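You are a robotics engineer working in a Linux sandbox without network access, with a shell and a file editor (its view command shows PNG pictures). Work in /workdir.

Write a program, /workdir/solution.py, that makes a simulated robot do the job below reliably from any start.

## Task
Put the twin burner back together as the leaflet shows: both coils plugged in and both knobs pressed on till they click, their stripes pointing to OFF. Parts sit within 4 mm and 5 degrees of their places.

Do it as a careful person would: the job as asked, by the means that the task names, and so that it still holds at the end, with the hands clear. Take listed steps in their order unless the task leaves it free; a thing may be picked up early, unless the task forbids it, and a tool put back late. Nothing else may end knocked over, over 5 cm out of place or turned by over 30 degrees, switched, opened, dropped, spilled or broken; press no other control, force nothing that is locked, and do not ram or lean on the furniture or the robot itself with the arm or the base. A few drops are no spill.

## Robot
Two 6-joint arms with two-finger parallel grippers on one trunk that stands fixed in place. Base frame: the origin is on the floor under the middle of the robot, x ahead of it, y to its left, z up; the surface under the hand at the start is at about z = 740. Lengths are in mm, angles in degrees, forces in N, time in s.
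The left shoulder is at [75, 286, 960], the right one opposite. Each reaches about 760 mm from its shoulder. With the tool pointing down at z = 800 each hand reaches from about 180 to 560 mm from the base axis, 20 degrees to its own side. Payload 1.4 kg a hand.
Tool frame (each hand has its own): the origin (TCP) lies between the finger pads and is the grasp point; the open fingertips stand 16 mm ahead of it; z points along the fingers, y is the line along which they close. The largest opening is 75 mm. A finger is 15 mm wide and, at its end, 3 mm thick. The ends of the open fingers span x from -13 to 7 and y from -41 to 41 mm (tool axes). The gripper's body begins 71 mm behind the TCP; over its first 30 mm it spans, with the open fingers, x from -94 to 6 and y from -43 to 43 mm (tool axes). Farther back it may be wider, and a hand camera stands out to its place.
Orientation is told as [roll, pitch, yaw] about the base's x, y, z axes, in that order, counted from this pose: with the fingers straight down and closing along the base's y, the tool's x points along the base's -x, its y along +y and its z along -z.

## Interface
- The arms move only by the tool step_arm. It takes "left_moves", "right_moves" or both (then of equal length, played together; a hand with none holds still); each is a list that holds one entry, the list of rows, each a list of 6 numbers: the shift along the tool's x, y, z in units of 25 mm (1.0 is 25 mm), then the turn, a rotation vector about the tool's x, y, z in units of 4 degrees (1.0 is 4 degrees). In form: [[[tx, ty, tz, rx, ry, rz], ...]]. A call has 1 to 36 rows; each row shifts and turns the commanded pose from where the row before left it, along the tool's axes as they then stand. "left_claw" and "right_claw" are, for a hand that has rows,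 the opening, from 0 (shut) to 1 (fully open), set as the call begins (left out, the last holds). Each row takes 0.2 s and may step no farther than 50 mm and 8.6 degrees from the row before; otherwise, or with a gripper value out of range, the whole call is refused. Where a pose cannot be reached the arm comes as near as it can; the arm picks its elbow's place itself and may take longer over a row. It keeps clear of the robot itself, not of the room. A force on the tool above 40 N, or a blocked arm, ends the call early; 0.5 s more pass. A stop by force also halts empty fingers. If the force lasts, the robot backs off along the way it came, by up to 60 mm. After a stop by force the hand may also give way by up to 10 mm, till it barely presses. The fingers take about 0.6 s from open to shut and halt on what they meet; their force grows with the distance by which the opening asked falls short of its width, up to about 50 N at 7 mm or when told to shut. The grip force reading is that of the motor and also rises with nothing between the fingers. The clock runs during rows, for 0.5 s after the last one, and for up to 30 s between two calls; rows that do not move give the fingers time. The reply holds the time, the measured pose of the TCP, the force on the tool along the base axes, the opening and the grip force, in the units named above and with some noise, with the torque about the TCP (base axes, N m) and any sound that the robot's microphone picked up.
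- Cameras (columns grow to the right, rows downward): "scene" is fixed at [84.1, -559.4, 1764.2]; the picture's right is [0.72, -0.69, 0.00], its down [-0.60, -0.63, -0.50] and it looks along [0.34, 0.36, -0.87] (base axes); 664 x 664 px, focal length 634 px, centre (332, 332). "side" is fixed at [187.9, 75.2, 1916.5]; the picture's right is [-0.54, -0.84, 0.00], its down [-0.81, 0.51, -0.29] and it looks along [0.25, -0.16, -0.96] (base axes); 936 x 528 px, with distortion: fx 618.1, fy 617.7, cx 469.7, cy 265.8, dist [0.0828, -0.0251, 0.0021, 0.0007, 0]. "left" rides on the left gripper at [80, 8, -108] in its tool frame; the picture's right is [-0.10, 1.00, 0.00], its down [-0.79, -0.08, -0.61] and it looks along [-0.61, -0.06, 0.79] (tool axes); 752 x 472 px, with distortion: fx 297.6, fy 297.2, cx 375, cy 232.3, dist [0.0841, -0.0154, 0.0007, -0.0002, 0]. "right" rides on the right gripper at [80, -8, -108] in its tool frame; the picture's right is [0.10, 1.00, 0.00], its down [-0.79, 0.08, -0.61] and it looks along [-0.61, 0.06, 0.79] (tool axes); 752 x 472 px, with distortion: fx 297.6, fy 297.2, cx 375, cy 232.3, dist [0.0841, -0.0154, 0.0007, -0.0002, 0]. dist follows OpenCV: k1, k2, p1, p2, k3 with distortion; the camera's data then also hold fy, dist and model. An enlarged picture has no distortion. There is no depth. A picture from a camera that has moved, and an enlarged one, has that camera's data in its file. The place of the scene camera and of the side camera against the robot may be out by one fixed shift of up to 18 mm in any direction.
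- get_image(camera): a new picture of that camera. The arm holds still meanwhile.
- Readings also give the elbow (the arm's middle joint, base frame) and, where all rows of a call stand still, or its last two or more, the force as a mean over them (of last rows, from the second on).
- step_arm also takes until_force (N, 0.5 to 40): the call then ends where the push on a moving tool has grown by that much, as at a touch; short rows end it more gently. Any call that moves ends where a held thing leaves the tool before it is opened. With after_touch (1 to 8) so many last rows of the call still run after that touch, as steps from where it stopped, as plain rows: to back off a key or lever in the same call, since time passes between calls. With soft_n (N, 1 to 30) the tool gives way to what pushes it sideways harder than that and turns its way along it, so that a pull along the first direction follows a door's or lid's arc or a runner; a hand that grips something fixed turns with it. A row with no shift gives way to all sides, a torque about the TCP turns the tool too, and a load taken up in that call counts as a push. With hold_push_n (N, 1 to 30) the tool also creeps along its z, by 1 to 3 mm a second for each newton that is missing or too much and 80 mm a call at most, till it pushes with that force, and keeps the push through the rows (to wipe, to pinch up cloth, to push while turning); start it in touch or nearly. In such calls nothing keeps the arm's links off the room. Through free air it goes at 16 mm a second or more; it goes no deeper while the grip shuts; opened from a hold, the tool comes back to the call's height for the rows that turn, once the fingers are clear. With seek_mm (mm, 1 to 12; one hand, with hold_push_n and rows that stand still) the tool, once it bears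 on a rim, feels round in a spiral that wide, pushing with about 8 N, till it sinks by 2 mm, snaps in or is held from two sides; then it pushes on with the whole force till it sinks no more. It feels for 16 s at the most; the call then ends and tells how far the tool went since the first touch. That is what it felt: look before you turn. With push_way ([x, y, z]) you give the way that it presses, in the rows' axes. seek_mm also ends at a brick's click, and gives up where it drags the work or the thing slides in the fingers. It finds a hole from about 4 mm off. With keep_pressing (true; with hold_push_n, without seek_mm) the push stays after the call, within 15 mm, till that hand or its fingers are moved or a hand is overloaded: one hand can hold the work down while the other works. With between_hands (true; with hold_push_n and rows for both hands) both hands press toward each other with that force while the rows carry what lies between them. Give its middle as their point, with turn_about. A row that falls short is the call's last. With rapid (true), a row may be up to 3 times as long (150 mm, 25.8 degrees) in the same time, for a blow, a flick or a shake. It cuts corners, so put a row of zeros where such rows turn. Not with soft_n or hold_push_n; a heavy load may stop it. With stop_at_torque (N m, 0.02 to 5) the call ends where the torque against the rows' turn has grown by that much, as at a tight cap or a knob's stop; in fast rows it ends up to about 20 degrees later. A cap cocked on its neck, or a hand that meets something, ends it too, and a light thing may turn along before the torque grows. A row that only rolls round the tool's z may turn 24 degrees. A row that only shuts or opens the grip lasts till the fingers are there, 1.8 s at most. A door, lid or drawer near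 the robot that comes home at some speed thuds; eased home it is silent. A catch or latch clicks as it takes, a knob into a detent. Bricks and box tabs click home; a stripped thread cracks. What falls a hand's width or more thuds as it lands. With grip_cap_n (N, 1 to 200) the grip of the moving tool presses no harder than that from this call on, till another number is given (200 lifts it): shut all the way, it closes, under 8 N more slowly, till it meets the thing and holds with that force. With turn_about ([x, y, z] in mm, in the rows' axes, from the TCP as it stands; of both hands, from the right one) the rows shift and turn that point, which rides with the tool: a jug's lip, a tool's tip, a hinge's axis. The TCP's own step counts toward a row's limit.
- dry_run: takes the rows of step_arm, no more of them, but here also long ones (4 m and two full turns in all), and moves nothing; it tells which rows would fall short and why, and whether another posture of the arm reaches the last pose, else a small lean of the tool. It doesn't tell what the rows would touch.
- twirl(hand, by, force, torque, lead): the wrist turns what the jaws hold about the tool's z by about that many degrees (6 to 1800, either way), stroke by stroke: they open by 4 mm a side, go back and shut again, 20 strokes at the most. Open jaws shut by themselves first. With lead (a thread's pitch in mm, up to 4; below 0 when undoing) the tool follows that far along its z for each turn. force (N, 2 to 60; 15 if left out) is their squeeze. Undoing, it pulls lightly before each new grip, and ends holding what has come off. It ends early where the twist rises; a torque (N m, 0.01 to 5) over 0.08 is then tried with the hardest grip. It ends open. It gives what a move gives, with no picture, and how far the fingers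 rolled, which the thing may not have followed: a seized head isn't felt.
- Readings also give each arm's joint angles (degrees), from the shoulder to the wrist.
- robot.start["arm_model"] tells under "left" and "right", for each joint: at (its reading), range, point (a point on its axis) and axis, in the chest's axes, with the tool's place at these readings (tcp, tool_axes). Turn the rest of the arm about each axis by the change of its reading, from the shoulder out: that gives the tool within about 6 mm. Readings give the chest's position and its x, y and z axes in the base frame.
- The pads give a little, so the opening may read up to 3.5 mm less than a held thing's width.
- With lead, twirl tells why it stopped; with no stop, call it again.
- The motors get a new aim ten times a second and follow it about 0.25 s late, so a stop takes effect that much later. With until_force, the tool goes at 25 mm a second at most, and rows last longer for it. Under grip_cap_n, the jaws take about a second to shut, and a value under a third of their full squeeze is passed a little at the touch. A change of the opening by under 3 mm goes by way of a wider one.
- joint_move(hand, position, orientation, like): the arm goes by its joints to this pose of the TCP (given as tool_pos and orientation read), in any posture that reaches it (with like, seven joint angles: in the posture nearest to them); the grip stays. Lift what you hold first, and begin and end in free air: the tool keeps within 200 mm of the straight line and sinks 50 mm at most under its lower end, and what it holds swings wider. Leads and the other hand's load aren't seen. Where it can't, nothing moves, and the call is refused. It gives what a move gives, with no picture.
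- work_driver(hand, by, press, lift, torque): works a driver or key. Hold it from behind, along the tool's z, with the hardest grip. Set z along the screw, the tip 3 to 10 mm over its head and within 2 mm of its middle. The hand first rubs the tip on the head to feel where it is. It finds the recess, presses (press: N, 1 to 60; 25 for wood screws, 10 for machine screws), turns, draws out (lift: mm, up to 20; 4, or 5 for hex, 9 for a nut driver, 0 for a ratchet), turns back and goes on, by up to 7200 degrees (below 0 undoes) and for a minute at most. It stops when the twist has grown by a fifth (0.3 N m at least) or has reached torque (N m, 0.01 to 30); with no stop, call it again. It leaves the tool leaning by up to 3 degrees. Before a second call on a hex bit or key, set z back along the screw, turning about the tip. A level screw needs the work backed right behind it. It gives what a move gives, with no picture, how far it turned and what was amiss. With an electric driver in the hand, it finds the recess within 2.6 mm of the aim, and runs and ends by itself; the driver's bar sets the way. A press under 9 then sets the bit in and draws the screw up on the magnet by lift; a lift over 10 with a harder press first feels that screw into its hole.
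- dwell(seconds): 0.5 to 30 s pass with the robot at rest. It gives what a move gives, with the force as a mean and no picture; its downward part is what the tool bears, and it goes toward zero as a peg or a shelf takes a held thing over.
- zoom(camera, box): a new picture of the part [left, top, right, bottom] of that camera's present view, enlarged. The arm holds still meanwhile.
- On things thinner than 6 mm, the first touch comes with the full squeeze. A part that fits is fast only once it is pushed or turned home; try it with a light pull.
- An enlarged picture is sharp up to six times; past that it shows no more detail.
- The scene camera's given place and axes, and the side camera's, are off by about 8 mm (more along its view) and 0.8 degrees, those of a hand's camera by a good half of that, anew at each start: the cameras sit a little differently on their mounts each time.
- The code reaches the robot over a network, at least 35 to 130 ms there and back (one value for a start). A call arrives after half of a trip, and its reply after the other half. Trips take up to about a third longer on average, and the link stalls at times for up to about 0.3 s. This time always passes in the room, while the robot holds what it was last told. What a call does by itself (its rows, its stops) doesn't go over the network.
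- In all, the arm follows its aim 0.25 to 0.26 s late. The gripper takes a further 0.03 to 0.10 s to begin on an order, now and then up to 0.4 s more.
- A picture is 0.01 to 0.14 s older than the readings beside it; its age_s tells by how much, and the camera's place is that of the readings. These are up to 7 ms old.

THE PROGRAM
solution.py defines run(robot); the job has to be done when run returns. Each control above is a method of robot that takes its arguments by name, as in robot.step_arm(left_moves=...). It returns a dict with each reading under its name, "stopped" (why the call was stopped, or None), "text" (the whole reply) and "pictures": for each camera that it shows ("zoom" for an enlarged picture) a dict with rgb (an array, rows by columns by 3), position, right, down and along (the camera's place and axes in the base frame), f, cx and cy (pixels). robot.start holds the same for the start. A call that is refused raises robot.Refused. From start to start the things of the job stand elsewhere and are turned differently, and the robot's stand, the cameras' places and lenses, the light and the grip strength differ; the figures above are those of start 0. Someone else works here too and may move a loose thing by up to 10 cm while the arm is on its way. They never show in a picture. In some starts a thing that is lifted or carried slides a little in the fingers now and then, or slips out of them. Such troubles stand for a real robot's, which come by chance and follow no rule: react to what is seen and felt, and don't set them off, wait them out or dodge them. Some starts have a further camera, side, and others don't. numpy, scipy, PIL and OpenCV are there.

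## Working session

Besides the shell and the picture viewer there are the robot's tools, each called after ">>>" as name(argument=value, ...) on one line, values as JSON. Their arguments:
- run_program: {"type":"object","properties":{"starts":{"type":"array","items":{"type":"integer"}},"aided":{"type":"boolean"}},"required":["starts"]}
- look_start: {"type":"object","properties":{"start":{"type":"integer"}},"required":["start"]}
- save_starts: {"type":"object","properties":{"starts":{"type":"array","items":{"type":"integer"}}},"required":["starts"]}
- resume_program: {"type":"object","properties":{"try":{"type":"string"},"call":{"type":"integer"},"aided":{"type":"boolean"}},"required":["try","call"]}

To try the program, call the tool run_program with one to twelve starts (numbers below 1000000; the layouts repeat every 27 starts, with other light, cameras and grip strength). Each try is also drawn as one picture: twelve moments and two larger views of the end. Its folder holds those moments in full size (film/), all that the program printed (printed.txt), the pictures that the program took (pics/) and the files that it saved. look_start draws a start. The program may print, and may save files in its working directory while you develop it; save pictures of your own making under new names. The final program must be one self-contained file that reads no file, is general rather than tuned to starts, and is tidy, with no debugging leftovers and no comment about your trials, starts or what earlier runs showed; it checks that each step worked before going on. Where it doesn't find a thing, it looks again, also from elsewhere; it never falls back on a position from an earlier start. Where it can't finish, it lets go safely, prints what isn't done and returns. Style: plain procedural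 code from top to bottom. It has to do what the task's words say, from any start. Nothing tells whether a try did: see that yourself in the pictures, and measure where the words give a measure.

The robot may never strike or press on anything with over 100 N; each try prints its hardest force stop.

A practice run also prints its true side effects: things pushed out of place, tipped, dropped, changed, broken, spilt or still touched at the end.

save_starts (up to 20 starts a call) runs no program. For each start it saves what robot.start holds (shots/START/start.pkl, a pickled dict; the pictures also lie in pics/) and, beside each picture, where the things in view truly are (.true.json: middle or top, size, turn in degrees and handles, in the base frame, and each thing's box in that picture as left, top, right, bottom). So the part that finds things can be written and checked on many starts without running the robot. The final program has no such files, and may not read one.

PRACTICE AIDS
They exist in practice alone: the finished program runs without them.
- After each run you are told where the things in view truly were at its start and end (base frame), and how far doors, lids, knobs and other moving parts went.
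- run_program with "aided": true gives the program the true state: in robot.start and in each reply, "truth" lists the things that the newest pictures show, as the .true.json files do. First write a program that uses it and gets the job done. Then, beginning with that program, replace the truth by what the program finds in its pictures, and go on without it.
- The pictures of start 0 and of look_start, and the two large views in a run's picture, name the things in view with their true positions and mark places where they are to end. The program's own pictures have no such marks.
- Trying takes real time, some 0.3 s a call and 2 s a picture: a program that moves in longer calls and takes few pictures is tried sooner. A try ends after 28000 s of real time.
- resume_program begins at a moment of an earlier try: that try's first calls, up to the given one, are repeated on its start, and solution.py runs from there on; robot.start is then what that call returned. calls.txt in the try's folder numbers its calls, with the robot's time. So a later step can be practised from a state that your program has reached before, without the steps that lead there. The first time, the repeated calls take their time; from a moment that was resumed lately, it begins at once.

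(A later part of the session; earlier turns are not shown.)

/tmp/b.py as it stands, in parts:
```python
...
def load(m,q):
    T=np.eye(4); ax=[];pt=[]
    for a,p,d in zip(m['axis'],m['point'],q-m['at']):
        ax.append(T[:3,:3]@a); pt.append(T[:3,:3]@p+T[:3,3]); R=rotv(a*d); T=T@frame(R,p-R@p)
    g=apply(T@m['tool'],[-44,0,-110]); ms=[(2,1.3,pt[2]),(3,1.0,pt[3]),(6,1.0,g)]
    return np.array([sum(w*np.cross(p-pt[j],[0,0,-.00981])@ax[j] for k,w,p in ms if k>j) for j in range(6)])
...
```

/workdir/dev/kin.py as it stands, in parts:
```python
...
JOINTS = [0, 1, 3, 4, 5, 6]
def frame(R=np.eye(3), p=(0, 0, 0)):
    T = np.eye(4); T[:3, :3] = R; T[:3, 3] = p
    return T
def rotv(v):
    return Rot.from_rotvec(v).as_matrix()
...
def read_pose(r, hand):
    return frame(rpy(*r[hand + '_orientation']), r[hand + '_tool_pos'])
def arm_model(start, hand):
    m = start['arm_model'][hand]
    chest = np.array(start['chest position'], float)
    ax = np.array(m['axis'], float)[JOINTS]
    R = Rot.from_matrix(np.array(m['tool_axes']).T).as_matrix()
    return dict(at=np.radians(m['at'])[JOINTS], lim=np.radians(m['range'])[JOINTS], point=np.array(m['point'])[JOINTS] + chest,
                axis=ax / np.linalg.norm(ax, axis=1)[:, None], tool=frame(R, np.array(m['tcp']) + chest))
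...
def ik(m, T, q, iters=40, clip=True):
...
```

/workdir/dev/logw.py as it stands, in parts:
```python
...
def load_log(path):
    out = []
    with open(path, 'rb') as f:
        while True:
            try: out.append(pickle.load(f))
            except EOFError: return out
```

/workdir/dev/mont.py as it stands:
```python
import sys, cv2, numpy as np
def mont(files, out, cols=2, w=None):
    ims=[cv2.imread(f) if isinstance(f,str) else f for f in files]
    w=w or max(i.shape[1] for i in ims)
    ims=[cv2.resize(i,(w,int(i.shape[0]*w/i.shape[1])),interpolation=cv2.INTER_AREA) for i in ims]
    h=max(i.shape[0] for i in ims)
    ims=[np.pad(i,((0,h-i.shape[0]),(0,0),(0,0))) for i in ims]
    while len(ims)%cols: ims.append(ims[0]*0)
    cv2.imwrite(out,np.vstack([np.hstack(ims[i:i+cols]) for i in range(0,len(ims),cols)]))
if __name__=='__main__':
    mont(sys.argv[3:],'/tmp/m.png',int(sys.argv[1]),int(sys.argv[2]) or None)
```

```bash
cd /workdir; cat /tmp/b.py; echo ------; cat /tmp/a.py; ls /tmp/*.py /tmp/*.pkl
```

```text
from tools import *
from scipy.optimize import least_squares
D=[]
for run in ('004_start0','004_start2','005_start12','005_start17'):
  L=load_log(f'/workdir/runs/{run}/log.pkl'); st=L[0][2]
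  for h in ('left','right'):
    m=arm_model(st,h); prev=None
    for n,kw,r,tag in L[1:]:
        if n!='step_arm': continue
        qr=np.radians(r[h+'_joint angles'])[JOINTS]
        q,_=ik(m,read_pose(r,h),qr); qc,e=ik(m,tag[h],qr); _,J=fk(m,q,True); J[:3]/=1000
        if prev is not None and h+'_moves' in kw and e<.1 and np.abs(qc-q).max()<.06: D.append((run,h,q,qc-q,q-prev,J,np.r_[r.get(h+'_mean force',r[h+'_ft_force']),r[h+'_moment']],m))
        prev=q
E=np.array([d[3] for d in D]); W=np.array([d[6] for d in D]); Js=np.array([d[5] for d in D])
def pred(x,mode):
    t=E*x[:6]
    if mode==0: return np.linalg.solve(Js@Js.transpose(0,2,1)+x[6]**2*np.eye(6),Js@t[...,None])[...,0]
    if mode==1:
        A=Js[:,:3]; F=np.linalg.solve(A@A.transpose(0,2,1)+x[6]**2*np.eye(3),A@t[...,None])[...,0]
        return np.c_[F,np.linalg.solve(Js.transpose(0,2,1),t[...,None])[:,3:,0]]
for mode in (0,1):
    r=least_squares(lambda x:((pred(x,mode)-W)*[1,1,1,10,10,10]).ravel(),np.r_[-80,-80,-80,-10,-10,-10,.01]); print(mode,r.x,np.std(r.fun.reshape(-1,6),0),W.std(0))
# kinetic lag after long moves
for j in range(6):
    for sg in (1,-1):
        e=np.degrees([d[3][j] for d in D if sg*d[4][j]>np.radians(4) and d[0][:3]=='005']); print(j,sg,len(e),np.round([e.mean(),e.std()],2),end=' | ')
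    print()
out=pickle.load(open('/tmp/views2.pkl','rb'))
def load(m,q):
    T=np.eye(4); ax=[];pt=[]
    for a,p,d in zip(m['axis'],m['point'],q-m['at']):
        ax.append(T[:3,:3]@a); pt.append(T[:3,:3]@p+T[:3,3]); R=rotv(a*d); T=T@frame(R,p-R@p)
    g=apply(T@m['tool'],[-44,0,-110]); ms=[(2,1.3,pt[2]),(3,1.0,pt[3]),(6,1.0,g)]
    return np.array([sum(w*np.cross(p-pt[j],[0,0,-.00981])@ax[j] for k,w,p in ms if k>j) for j in range(6)])
for s in (0,12,17,19):
  st=load_log(f'/workdir/runs/005_start{s}/log.pkl')[0][2]
  for h in ('left','right'):
    m=arm_model(st,h); V=[]; prev=None
    for o in out:
        if o['s']!=s or o['h']!=h or o['share']<0.88: continue
        if np.sqrt(np.diag(np.linalg.inv(o['info']))[3:]).max()>0.5: continue
        B=o['B'].copy(); B[2,3]=788
        Tr=read_pose(o['r'],h); q,_=ik(m,Tr,np.radians(o['r'][h+'_joint angles'])[JOINTS])
        V.append((q,Tr,B@np.linalg.inv(o['T'])@o['view']['pose'],o['view']['pose'],load(m,q)))
    X=np.linalg.inv(V[0][1])@V[0][3]
    def res(x):
        R=[]
        for q,Tr,cam,rep,tau in V:
            P=fk(m,q+np.radians(x[:6]+x[12:18]*tau))@frame(rotv(np.radians(x[9:12])),x[6:9])@X
            R+=[(P[:3,3]+x[18:21]-cam[:3,3]),np.degrees(logr(P[:3,:3]@cam[:3,:3].T))*4]
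        return np.r_[np.concatenate(R),x[:6]/3,x[6:9]/4,x[9:12]/0.7,x[12:18]/[1,.3,.3,1,1,1],x[18:21]/1.5]
    r=least_squares(res,np.zeros(21),loss='soft_l1'); print(s,h,'off',r.x[:6],'sag',r.x[13:17],'B',r.x[18:],'rms',np.median(np.abs(r.fun[:-21].reshape(-1,6)),0)*1.48/[1,1,1,4,4,4])
print(V[0][4])
------
from tools import *
CAM=pickle.load(open('/tmp/cam.pkl','rb'))
ZS=np.array([15.3,10,2,-6,-14,-22,-30.])
G={k+s:np.array(v) for s in "pm" for k,v in dict(yo=[2.96,3.84,5.21,6.68,7.53,9.5,12.5],xi=[-8.25,-13,-19.7,-26.5,-33.7,-41,-48],xo=[4.,4.1,4.2,4.3,5.1,6,7],yi=[0,0,0,.4,.9,1.4,2]).items()}
def model(w,GG):
    E=[]
    for s in (1,-1):
        G={k[:2]:v for k,v in GG.items() if k[2]=="pm"[s<0]}
        for i in range(len(ZS)-1):
            E.append(segment([G['xo'][i],s*(w/2+G['yo'][i]),ZS[i]],[G['xo'][i+1],s*(w/2+G['yo'][i+1]),ZS[i+1]],[0,s,0],BRIGHT,6))
            if w>40: E.append(segment([G['xi'][i],s*(w/2+G['yi'][i]),ZS[i]],[G['xi'][i+1],s*(w/2+G['yi'][i+1]),ZS[i+1]],[0,-s,0],BRIGHT,6))
        E.append(segment([4,s*(w/2+0.5),16],[4,s*(w/2+1.9),16],[0,0,1],BRIGHT,4))
    return np.vstack(E)
D=[]
for s in (3,6,9,13):
    P=pics(load_log(f'/workdir/runs/006_start{s}/log.pkl'))
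    for i,h in ((1,'left'),(3,'right')):
        V=[]
        for k in range(4):
            for j in (0,-1):
                v=make_view(P[4*k+i+j][1]); v['pose']=CAM[h]; v['rgb']=255*(v['rgb']/255)**.55; V.append((v,[75,50,25,0][k]))
        v=V[0][0]; E=model(75,G); best=(-1e9,)
        for d in np.arange(-14,14.1,2):
            T=frame(p=CAM[h][:3,2]*d); u,n=edge_pixels(v,T,E)
            sh=np.stack(np.meshgrid(np.arange(-45,46,3.),np.arange(-45,46,3.)),-1).reshape(-1,2)
            sc=edge_support(v,u[None]+sh[:,None],n[None],E[:,9][None],2.5).sum(1)
            if sc.max()>best[0]: best=(sc.max(),T[:3,3]+CAM[h][:3,:2]@sh[sc.argmax()]*140/v['f'][0])
        D.append(dict(V=V,h=h,x=np.r_[best[1],0,0,0]))
keys=[(k,i) for k in G for i in range(7)]
G0={k:G[k].copy() for k in G}
sig=np.array([{'yo':10,'xi':10,'xo':0.01 if i==0 else 2,'yi':0.3 if i<3 else 2}[k[:2]] for k,i in keys])
for it in range(10):
    reach=[20,14,10,8,6,6,4,4,3,3][it]
    A=np.diag(1/sig**2); b=-np.array([G[k][i]-G0[k][i] for k,i in keys])/sig**2; st=[]; keep=[]
    for d in D:
        Js=[];Jg=[];rs=[];Ws=[]; piv=CAM[d['h']][:3,3]; T=moved(np.eye(4),d['x'],piv)
        for v,w in d['V']:
            E=model(w,G); u,n=edge_pixels(v,T,E); z=v['f'][0]/890
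            o,s=edge_candidates(v,u,n,E[:,9],max(2,reach*z)); W=np.minimum(s/8,1)/(1+(o/max(.7,reach*z*.4))**2)**2; k=W.argmax(1); ar=np.arange(len(k))
            f=lambda TT,EE:np.sum(n*(project(v,apply(TT,EE[:,:3]))-u),1)/0.01
            Js.append(np.stack([f(moved(np.eye(4),d['x']+.01*e,piv),E) for e in np.eye(6)],1)); c=[]
            for kk,i in keys:
                g={a:G[a].copy() for a in G}; g[kk][i]+=.01; c.append(f(T,model(w,g)))
            Jg.append(np.stack(c,1)); rs.append(o[ar,k]); Ws.append(W[ar,k]*is_free(v,u)*.3)
        Jp=np.vstack(Js);Jg=np.vstack(Jg);r=np.concatenate(rs);W=np.concatenate(Ws); pr=np.diag(1/np.array([6,6,6,.4,.4,.4])**2)
        App=Jp.T@(Jp*W[:,None])+pr; Apg=Jp.T@(Jg*W[:,None]); bp=Jp.T@(W*r)-pr@d['x']; K=np.linalg.solve(App,Apg).T
        A+=Jg.T@(Jg*W[:,None])-K@Apg; b+=Jg.T@(W*r)-K@bp; keep.append((App,Apg,bp)); st.append(np.mean(np.abs(r)<.7))
    dg=np.linalg.solve(A,b)
    for (k,i),e in zip(keys,dg): G[k][i]+=e
    for d,(App,Apg,bp) in zip(D,keep): d['x']=d['x']+np.linalg.solve(App,bp-Apg@dg)
print(np.array(st))
for k in G: print(k,G[k])
print(np.array([d['x'] for d in D]))
ims=[]
for d in D[:2]:
  for v,w in d['V'][:2]+d['V'][5:6]:
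    u,n=edge_pixels(v,moved(np.eye(4),d['x'],CAM[d['h']][:3,3]),model(w,G)); im=draw(v,{})
    for p in u: cv2.circle(im,tuple(int(x) for x in p*16),16,(0,255,0),-1,cv2.LINE_AA,4)
    ims.append(im)
mont(ims,'/tmp/m.png',3,660)
/tmp/a.py
/tmp/b.py
/tmp/c.py
/tmp/cam.pkl
/tmp/views.pkl
/tmp/views2.pkl
```

```bash
cd /workdir/runs/006_start3/pics; /workdir/dev/py /workdir/dev/mont.py 3 660 037_left.png 038_zoom.png 044_zoom.png 048_left.png 049_zoom.png 052_zoom.png 056_zoom.png 059_zoom.png $(ls 06*zoom.png | head -1); ls | tail -40
```

```text
058_left.json
058_left.png
059_zoom.json
059_zoom.png
062_left.json
062_left.png
063_zoom.json
063_zoom.png
066_right.json
066_right.png
067_zoom.json
067_zoom.png
070_right.json
070_right.png
071_zoom.json
071_zoom.png
073_right.json
073_right.png
074_zoom.json
074_zoom.png
078_right.json
078_right.png
079_zoom.json
079_zoom.png
081_right.json
081_right.png
082_zoom.json
082_zoom.png
084_right.json
084_right.png
085_zoom.json
085_zoom.png
088_right.json
088_right.png
089_zoom.json
089_zoom.png
091_right.json
091_right.png
092_zoom.json
092_zoom.png
```

View /tmp/m.png

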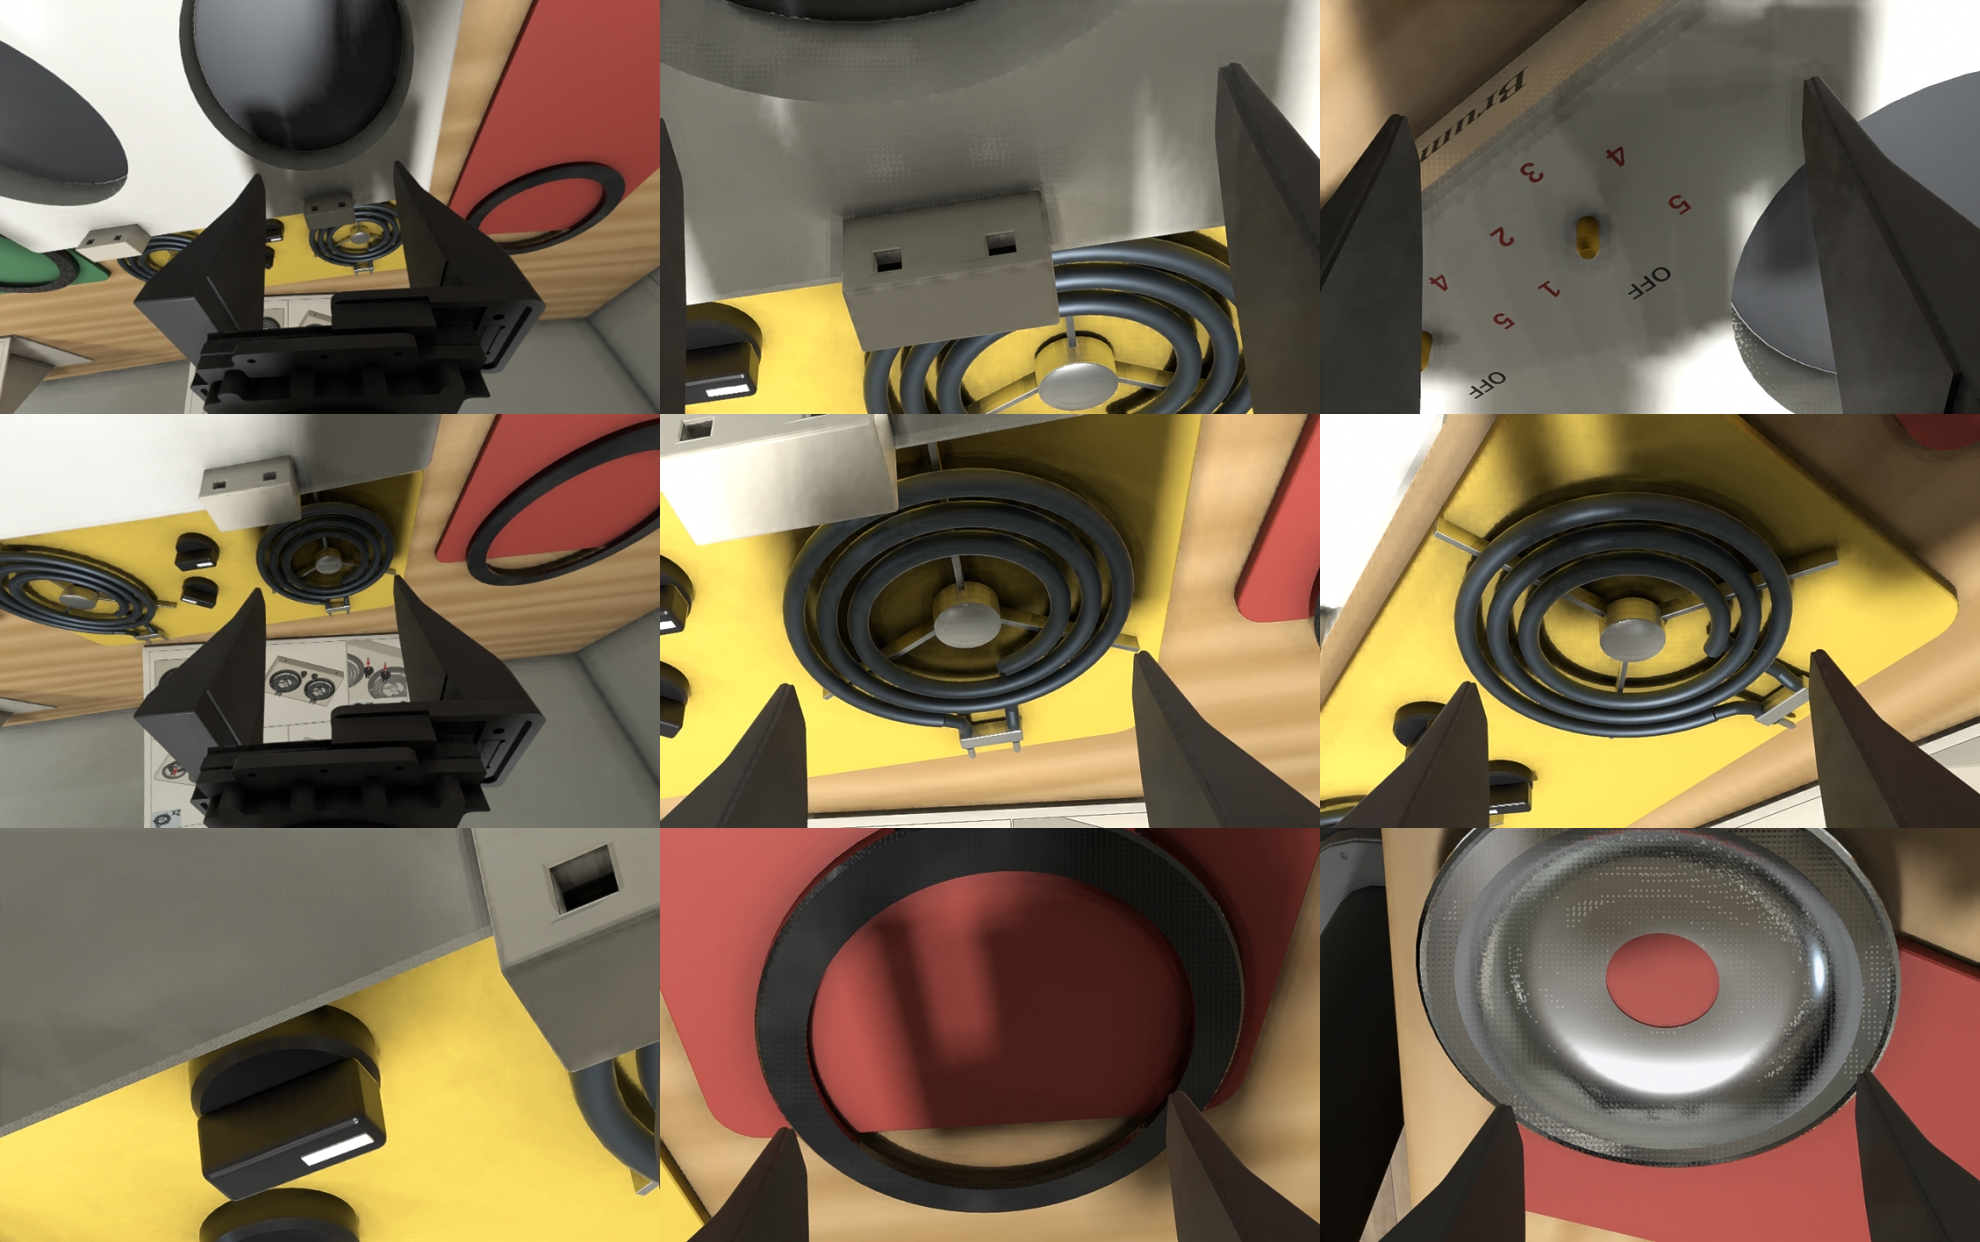

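```bash
cd /workdir/runs/; /workdir/dev/py /workdir/dev/mont.py 2 752 006_start3/pics/025_right.png 006_start3/pics/026_zoom.png 006_start3/pics/028_zoom.png 006_start3/pics/030_right.png; cat > /tmp/k.py <<'E'
from tools import *
import json
for s in range(20):
    st=pickle.load(open(f'/workdir/shots/{s}/start.pkl','rb'))
    T={}
    for f in glob.glob(f'/workdir/shots/{s}/pics/*.true.json'):
        j=json.load(open(f)); j=j if isinstance(j,list) else j.get('things',j)
        for t in j:
            T[(t['name'],tuple(np.round(t['centre'])))]=t
    if s==0: print([ (t['name'],t['size']) for t in T.values()])
    o=[]
    for n in ('twin burner base','heat knob','heating coil'):
        for t in T.values():
            if t['name']==n:
                c=t['centre']; o.append('%s(%d,%d,%d|%d|r%d)'%(n.split()[-1][0],c[0],c[1],c[2],t['yaw'],np.hypot(c[0]-60,abs(c[1])-300)))
    print(s,' '.join(o))
E
/workdir/dev/py /tmp/k.py
```

```text
[('twin burner base', [390.0, 244.0, 70.0]), ('drip bowl', [156.0, 156.0, 23.0]), ('trim ring', [172.0, 172.0, 8.0]), ('drip bowl', [156.0, 156.0, 23.0]), ('trim ring', [172.0, 172.0, 8.0]), ('heating coil', [141.0, 15.0, 194.0]), ('heat knob', [34.0, 34.0, 22.0]), ('heating coil', [141.0, 15.0, 194.0]), ('heat knob', [34.0, 34.0, 22.0]), ('green cutting board', [206.0, 396.0, 8.0]), ('red cutting board', [206.0, 396.0, 8.0]), ('grater crank', [24.0, 86.0, 60.0]), ('yellow cutting board', [416.0, 196.0, 8.0])]
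0 b(357,-40,775|-90|r394) k(556,-43,759|-2|r558) k(645,-40,759|-55|r640) c(596,87,755|-90|r576) c(596,-167,755|-90|r552)
1 b(364,-96,775|-92|r366) k(490,-432,759|-58|r449) k(728,-72,759|110|r705) c(646,37,755|-90|r642) c(646,-217,755|-90|r591)
2 b(357,10,775|-90|r415) k(565,29,759|41|r573) k(671,34,759|-5|r666) c(596,137,755|-90|r560) c(596,-117,755|-90|r566)
3 b(357,60,775|-90|r381) k(545,74,759|0|r535) k(598,45,759|132|r595) c(596,187,755|-90|r547) c(596,-67,755|-90|r584)
4 b(357,60,775|-90|r381) k(538,58,759|145|r535) k(671,-205,751|-77|r618) c(596,187,755|-90|r547) c(596,-67,755|-90|r584)
5 b(357,60,775|-90|r381) k(560,69,759|66|r550) k(667,74,759|13|r647) c(596,187,755|-90|r547) c(596,-67,755|-90|r584)
6 b(307,-40,775|-90|r358) k(491,-52,759|-4|r497) k(546,-47,759|106|r547) c(546,87,755|-90|r530) c(546,-167,755|-90|r503)
7 b(357,-90,775|-90|r363) k(528,-76,759|-34|r518) k(593,-104,759|-115|r567) c(596,37,755|-90|r597) c(596,-217,755|-90|r542)
8 b(357,-40,775|-90|r394) k(574,-59,759|-150|r567) k(677,-30,759|87|r673) c(596,87,755|-90|r576) c(596,-167,755|-90|r552)
9 b(357,10,775|-90|r415) k(603,22,759|-153|r610) k(688,7,759|-93|r692) c(596,137,755|-90|r560) c(596,-117,755|-90|r566)
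10 b(357,60,775|-90|r381) k(602,76,759|-71|r586) k(620,-234,757|170|r563) c(596,187,755|-90|r547) c(596,-67,755|-90|r584)
11 b(307,60,775|-90|r344) k(603,-223,751|11|r548) k(595,60,759|-55|r586) c(546,187,755|-90|r498) c(546,-67,755|-90|r538)
12 b(357,60,775|-90|r381) k(560,66,759|21|r552) k(667,46,759|102|r658) c(596,187,755|-90|r547) c(596,-67,755|-90|r584)
13 b(357,-40,775|-90|r394) k(519,-40,759|-28|r527) k(594,-66,759|4|r583) c(596,87,755|-90|r576) c(596,-167,755|-90|r552)
14 b(357,-40,775|-90|r394) k(562,-16,759|-6|r576) k(678,-50,759|-99|r666) c(596,87,755|-90|r576) c(596,-167,755|-90|r552)
15 b(357,-40,775|-90|r394) k(573,-25,759|60|r582) k(672,-30,759|-117|r668) c(596,87,755|-90|r576) c(596,-167,755|-90|r552)
16 b(357,60,775|-90|r381) k(668,46,759|151|r658) k(404,-202,759|-179|r357) c(596,187,755|-90|r547) c(596,-67,755|-90|r584)
17 b(357,-40,775|-90|r394) k(542,-51,759|96|r542) k(659,-63,759|79|r644) c(596,87,755|-90|r576) c(596,-167,755|-90|r552)
18 b(307,-90,775|-90|r324) k(525,-90,759|-125|r510) k(589,-109,759|110|r562) c(546,37,755|-90|r552) c(546,-217,755|-90|r493)
19 b(357,-40,775|-90|r394) k(586,-62,759|69|r577) k(409,196,759|-18|r364) c(596,87,755|-90|r576) c(596,-167,755|-90|r552)
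```

View /tmp/m.png

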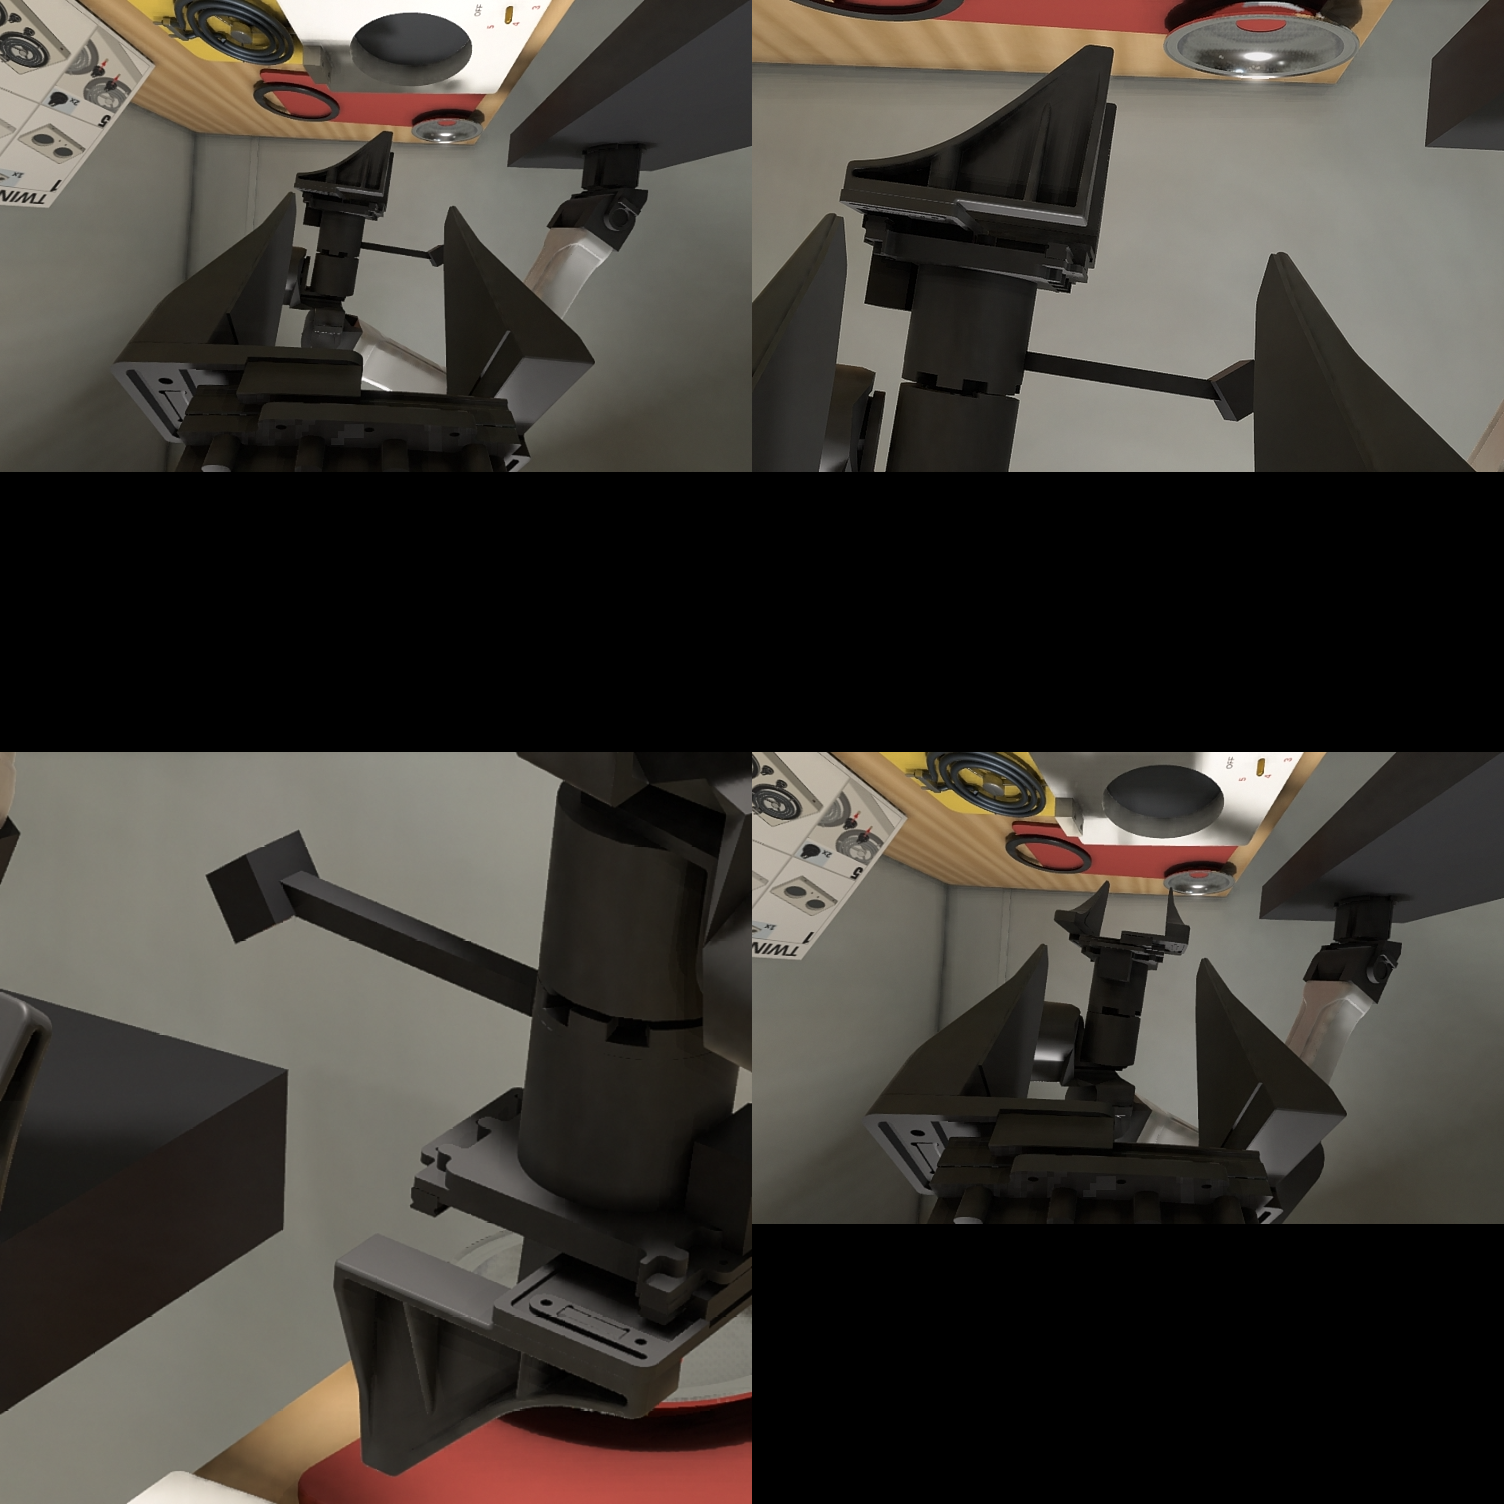

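```bash
cd /workdir; cat > /tmp/k.py <<'E'
from tools import *
for run in ('005_start12','006_start3','006_start9'):
  L=load_log(f'/workdir/runs/{run}/log.pkl'); st=L[0][2]
  for h in ('left',):
    m=arm_model(st,h); prev=None; cmd=read_pose(st,h); k=0
    for n,kw,r,tag in L[1:]:
        if n!='step_arm': continue
        if h+'_moves' in kw:
            for row in kw[h+'_moves'][0]: cmd=cmd@frame(rotv(np.radians(np.array(row[3:])*4)),np.array(row[:3])*25)
        qr=np.radians(r[h+'_joint angles'])[JOINTS]
        q,_=ik(m,read_pose(r,h),qr); qc,e=ik(m,cmd,qr)
        if prev is not None and h+'_moves' in kw and np.abs(q-prev).max()>.02 and k<14:
            k+=1; print(run[4:],np.round(np.degrees(q-prev)).astype(int),np.degrees(qc-q),round(e,1),r['stopped'],r['text'][:0])
        prev=q
print(r['text'])
print(m['lim'],m['at'],m['point'],m['axis'],m['tool'])
E
dev/py /tmp/k.py
```

```text
start12 [ 94  37 -18  -3  -1 -32] [-17.39   0.04  -3.49   4.57   1.55  -6.46] 0.0 None 
start12 [ 22 -17  30 -32  28 107] [-17.59  -6.76   3.95  -0.96  -0.41  -5.76] 0.0 None 
start12 [ -23   -7    5    8  -37 -146] [-19.4    0.    -3.9    6.29  -1.3   -7.96] 0.0 None 
start12 [-17   3 -16   8  -7 -10] [-18.37   4.15  -9.28   8.17  -1.86  -7.29] 0.0 None 
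start12 [ 36   4  -2  -2  26 104] [-17.76  -2.85   0.31   2.58  -0.09  -4.89] 0.0 None 
start12 [ -3 -14  18   1  -2 -66] [-20.22  -4.74   0.33   3.56  -1.28  -8.57] 0.0 None 
start12 [ -2  27 -26   4  -9 125] [-17.34  -2.57   1.27   0.52  -1.15  -4.4 ] 0.0 None 
start12 [ -8 -12  25 -21  18 -20] [-18.58  -5.08   1.33  -0.86  -0.42  -7.62] 0.0 None 
start12 [  8  -4   7 -20 -12 -70] [-17.84  -5.72   1.47   1.43  -3.96  -6.56] 0.0 None 
start12 [-16  -4   6   1 -28 -37] [-19.23  -2.15  -3.5    8.53  -3.59  -8.32] 0.0 None 
start12 [ 8 -1 -8 27 18 82] [-18.65  -1.02  -2.71   5.14   0.33  -6.03] 0.0 None 
start12 [  2   8  -4 -13  15 -19] [-17.75  -1.81  -0.87   0.08  -0.78  -6.96] 0.0 None 
start12 [-18  -1  -7   7 -35 -76] [-18.46   2.95  -7.87   9.27  -2.36  -7.46] 0.0 None 
start12 [ 25   3  -3   1  30 103] [-17.23  -2.34  -0.31   3.11  -0.27  -4.48] 0.0 None 
start3 [  1   0   7 -20   2   0] [ 0.57 -1.72  1.25 -1.21  1.    0.97] 0.0 None 
start3 [ 13  -2   4  -1   0 -75] [ 0.36 -1.91  0.78 -1.08  0.99 -1.02] 0.0 None 
start3 [-23  -8  -4  11   0  64] [-0.2  -1.36 -1.53  1.14  0.56  1.61] 0.0 None 
start3 [ 15   4  14 -30   3  15] [ 0.33  1.44  0.05 -0.8   1.22  1.05] 0.0 None 
start3 [ -6  -2   8  -9  -6 -39] [-0.26 -1.56  0.3  -0.25 -1.16 -0.81] 0.0 None 
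start3 [30 -7 11  9  3 32] [-0.34 -0.74 -0.14  0.92  0.92  0.56] 0.0 None 
start3 [-38   2 -33  29   1  -7] [-0.43  1.48 -1.07  2.26  0.33 -1.22] 0.0 None 
start3 [  8  17   3 -42   6   5] [ 0.08  0.86  1.   -1.6   1.06  0.65] 0.0 None 
start3 [-12   5  -8   6 -21 -52] [-0.53  1.56 -1.26  1.32 -1.15 -1.02] 0.0 None 
start3 [ 23 -12  22 -17  18  43] [ 0.05 -1.7   0.87 -1.27  1.21  1.16] 0.0 None 
start3 [-40  21 -41  32  -5 -17] [-0.34  3.03 -2.96  1.38 -1.01 -1.18] 0.0 None 
start3 [ -37  -24   41    7  -11 -103] [-2.4  -2.02  0.93  2.57  0.73 -2.54] 18.0 None 
start3 [ 48   0 -25  16  12 114] [ 0.12 -5.16  7.23  0.11  1.15 -0.48] 0.0 None 
start9 [  1   0   7 -18   3   0] [ 0.39 -1.43  0.43 -0.97  1.26  1.01] 0.0 None 
start9 [ 12   0   0   0   0 -76] [ 0.53 -1.24  0.99 -0.91  1.13 -0.86] 0.0 None 
start9 [-21 -11   0   9   0  66] [-0.05 -1.11  0.12  1.76  0.64  1.75] 0.0 None 
start9 [ 14   7  10 -26   4  14] [ 0.23  1.09  1.75 -2.41  1.26  1.25] 0.0 None 
start9 [ -5  -3  11 -12  -6 -38] [-0.32 -1.56  0.88 -1.38 -1.01 -1.18] 0.0 None 
start9 [28 -4  7  9  2 31] [-0.37  0.46 -0.61  1.68  0.39  0.83] 0.0 None 
start9 [-37  -3 -26  27   0  -5] [ 0.02  2.02 -1.86  3.36 -0.05 -0.85] 0.0 None 
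start9 [  6  19   0 -38   8   3] [ 0.5   0.93  1.04 -2.28  0.97  0.86] 0.0 None 
start9 [-12   3  -4   2 -21 -51] [-0.22  1.26 -0.74  0.99 -1.21 -1.02] 0.0 None 
start9 [20  0  2 -7 17 39] [-0.1   0.79 -0.99 -1.36  1.25  1.19] 0.0 None 
start9 [-39  -5   4  13  -5 -15] [-0.16  1.34 -1.27  1.39 -1.05 -0.98] 0.0 None 
start9 [-16 -31  40   9 -13 -87] [-0.63 -1.    0.99  0.93 -1.02 -1.32] 0.0 None 
start9 [ 32  14 -39  22  13  99] [ 0.3   1.39 -1.27  2.17  1.14  2.5 ] 0.0 None 
t: 76.7
left_tool_pos: [357.9, 259.3, 976.9]
left_orientation: [-1.0, -1.1, -0.6]
left_ft_force: [-6.4, 1.2, -2.1]
left_moment: [-0.08, -0.12, -0.07]
left_width: 74.8
left_grip_force: 0.0
left_joint angles: [6.5, 14.7, 0.0, 88.5, 75.6, 89.2, 5.9]
left_elbow: [147.0, 286.5, 1216.6]
right_tool_pos: [359.9, -239.8, 976.1]
right_orientation: [1.3, -2.0, 2.5]
right_ft_force: [-8.4, -1.8, -4.4]
right_moment: [0.06, -0.11, 0.1]
right_width: 75.0
right_grip_force: 0.1
right_joint angles: [9.8, 15.0, 0.0, 88.2, 74.7, 89.0, 7.3]
right_elbow: [146.1, -284.1, 1216.6]
right joints allow a turn about the tool's z of: [110.0, -130.0]
chest position: [-0.1, -0.0, 960.2]
chest axes: [[1.0, 0.0, 0.0], [0.0, 1.0, 0.0], [0.0, 0.0, 1.0]]
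[[-2.58  3.02]
 [-1.54  2.06]
 [ 0.03  3.05]
 [-1.54  1.54]
 [ 0.03  3.11]
 [-2.06  2.06]] [0.47 0.15 1.67 1.31 1.55 0.45] [[  59.9  300.   919.3]
 [  77.7  290.9  960.2]
 [ 112.5  273.1 1221.3]
 [ 337.2  158.5 1218.7]
 [ 372.9  140.3 1145. ]
 [ 337.7  157.5 1109.4]] [[ 0.    0.   -1.  ]
 [ 0.45  0.89  0.  ]
 [ 0.45  0.89  0.  ]
 [ 0.45  0.89  0.  ]
 [ 0.89 -0.45  0.01]
 [ 0.    0.02  1.  ]] [[ -1.     0.02  -0.   293.5 ]
 [  0.02   1.    -0.02 155.4 ]
 [  0.    -0.02  -1.   978.4 ]
 [  0.     0.     0.     1.  ]]
```

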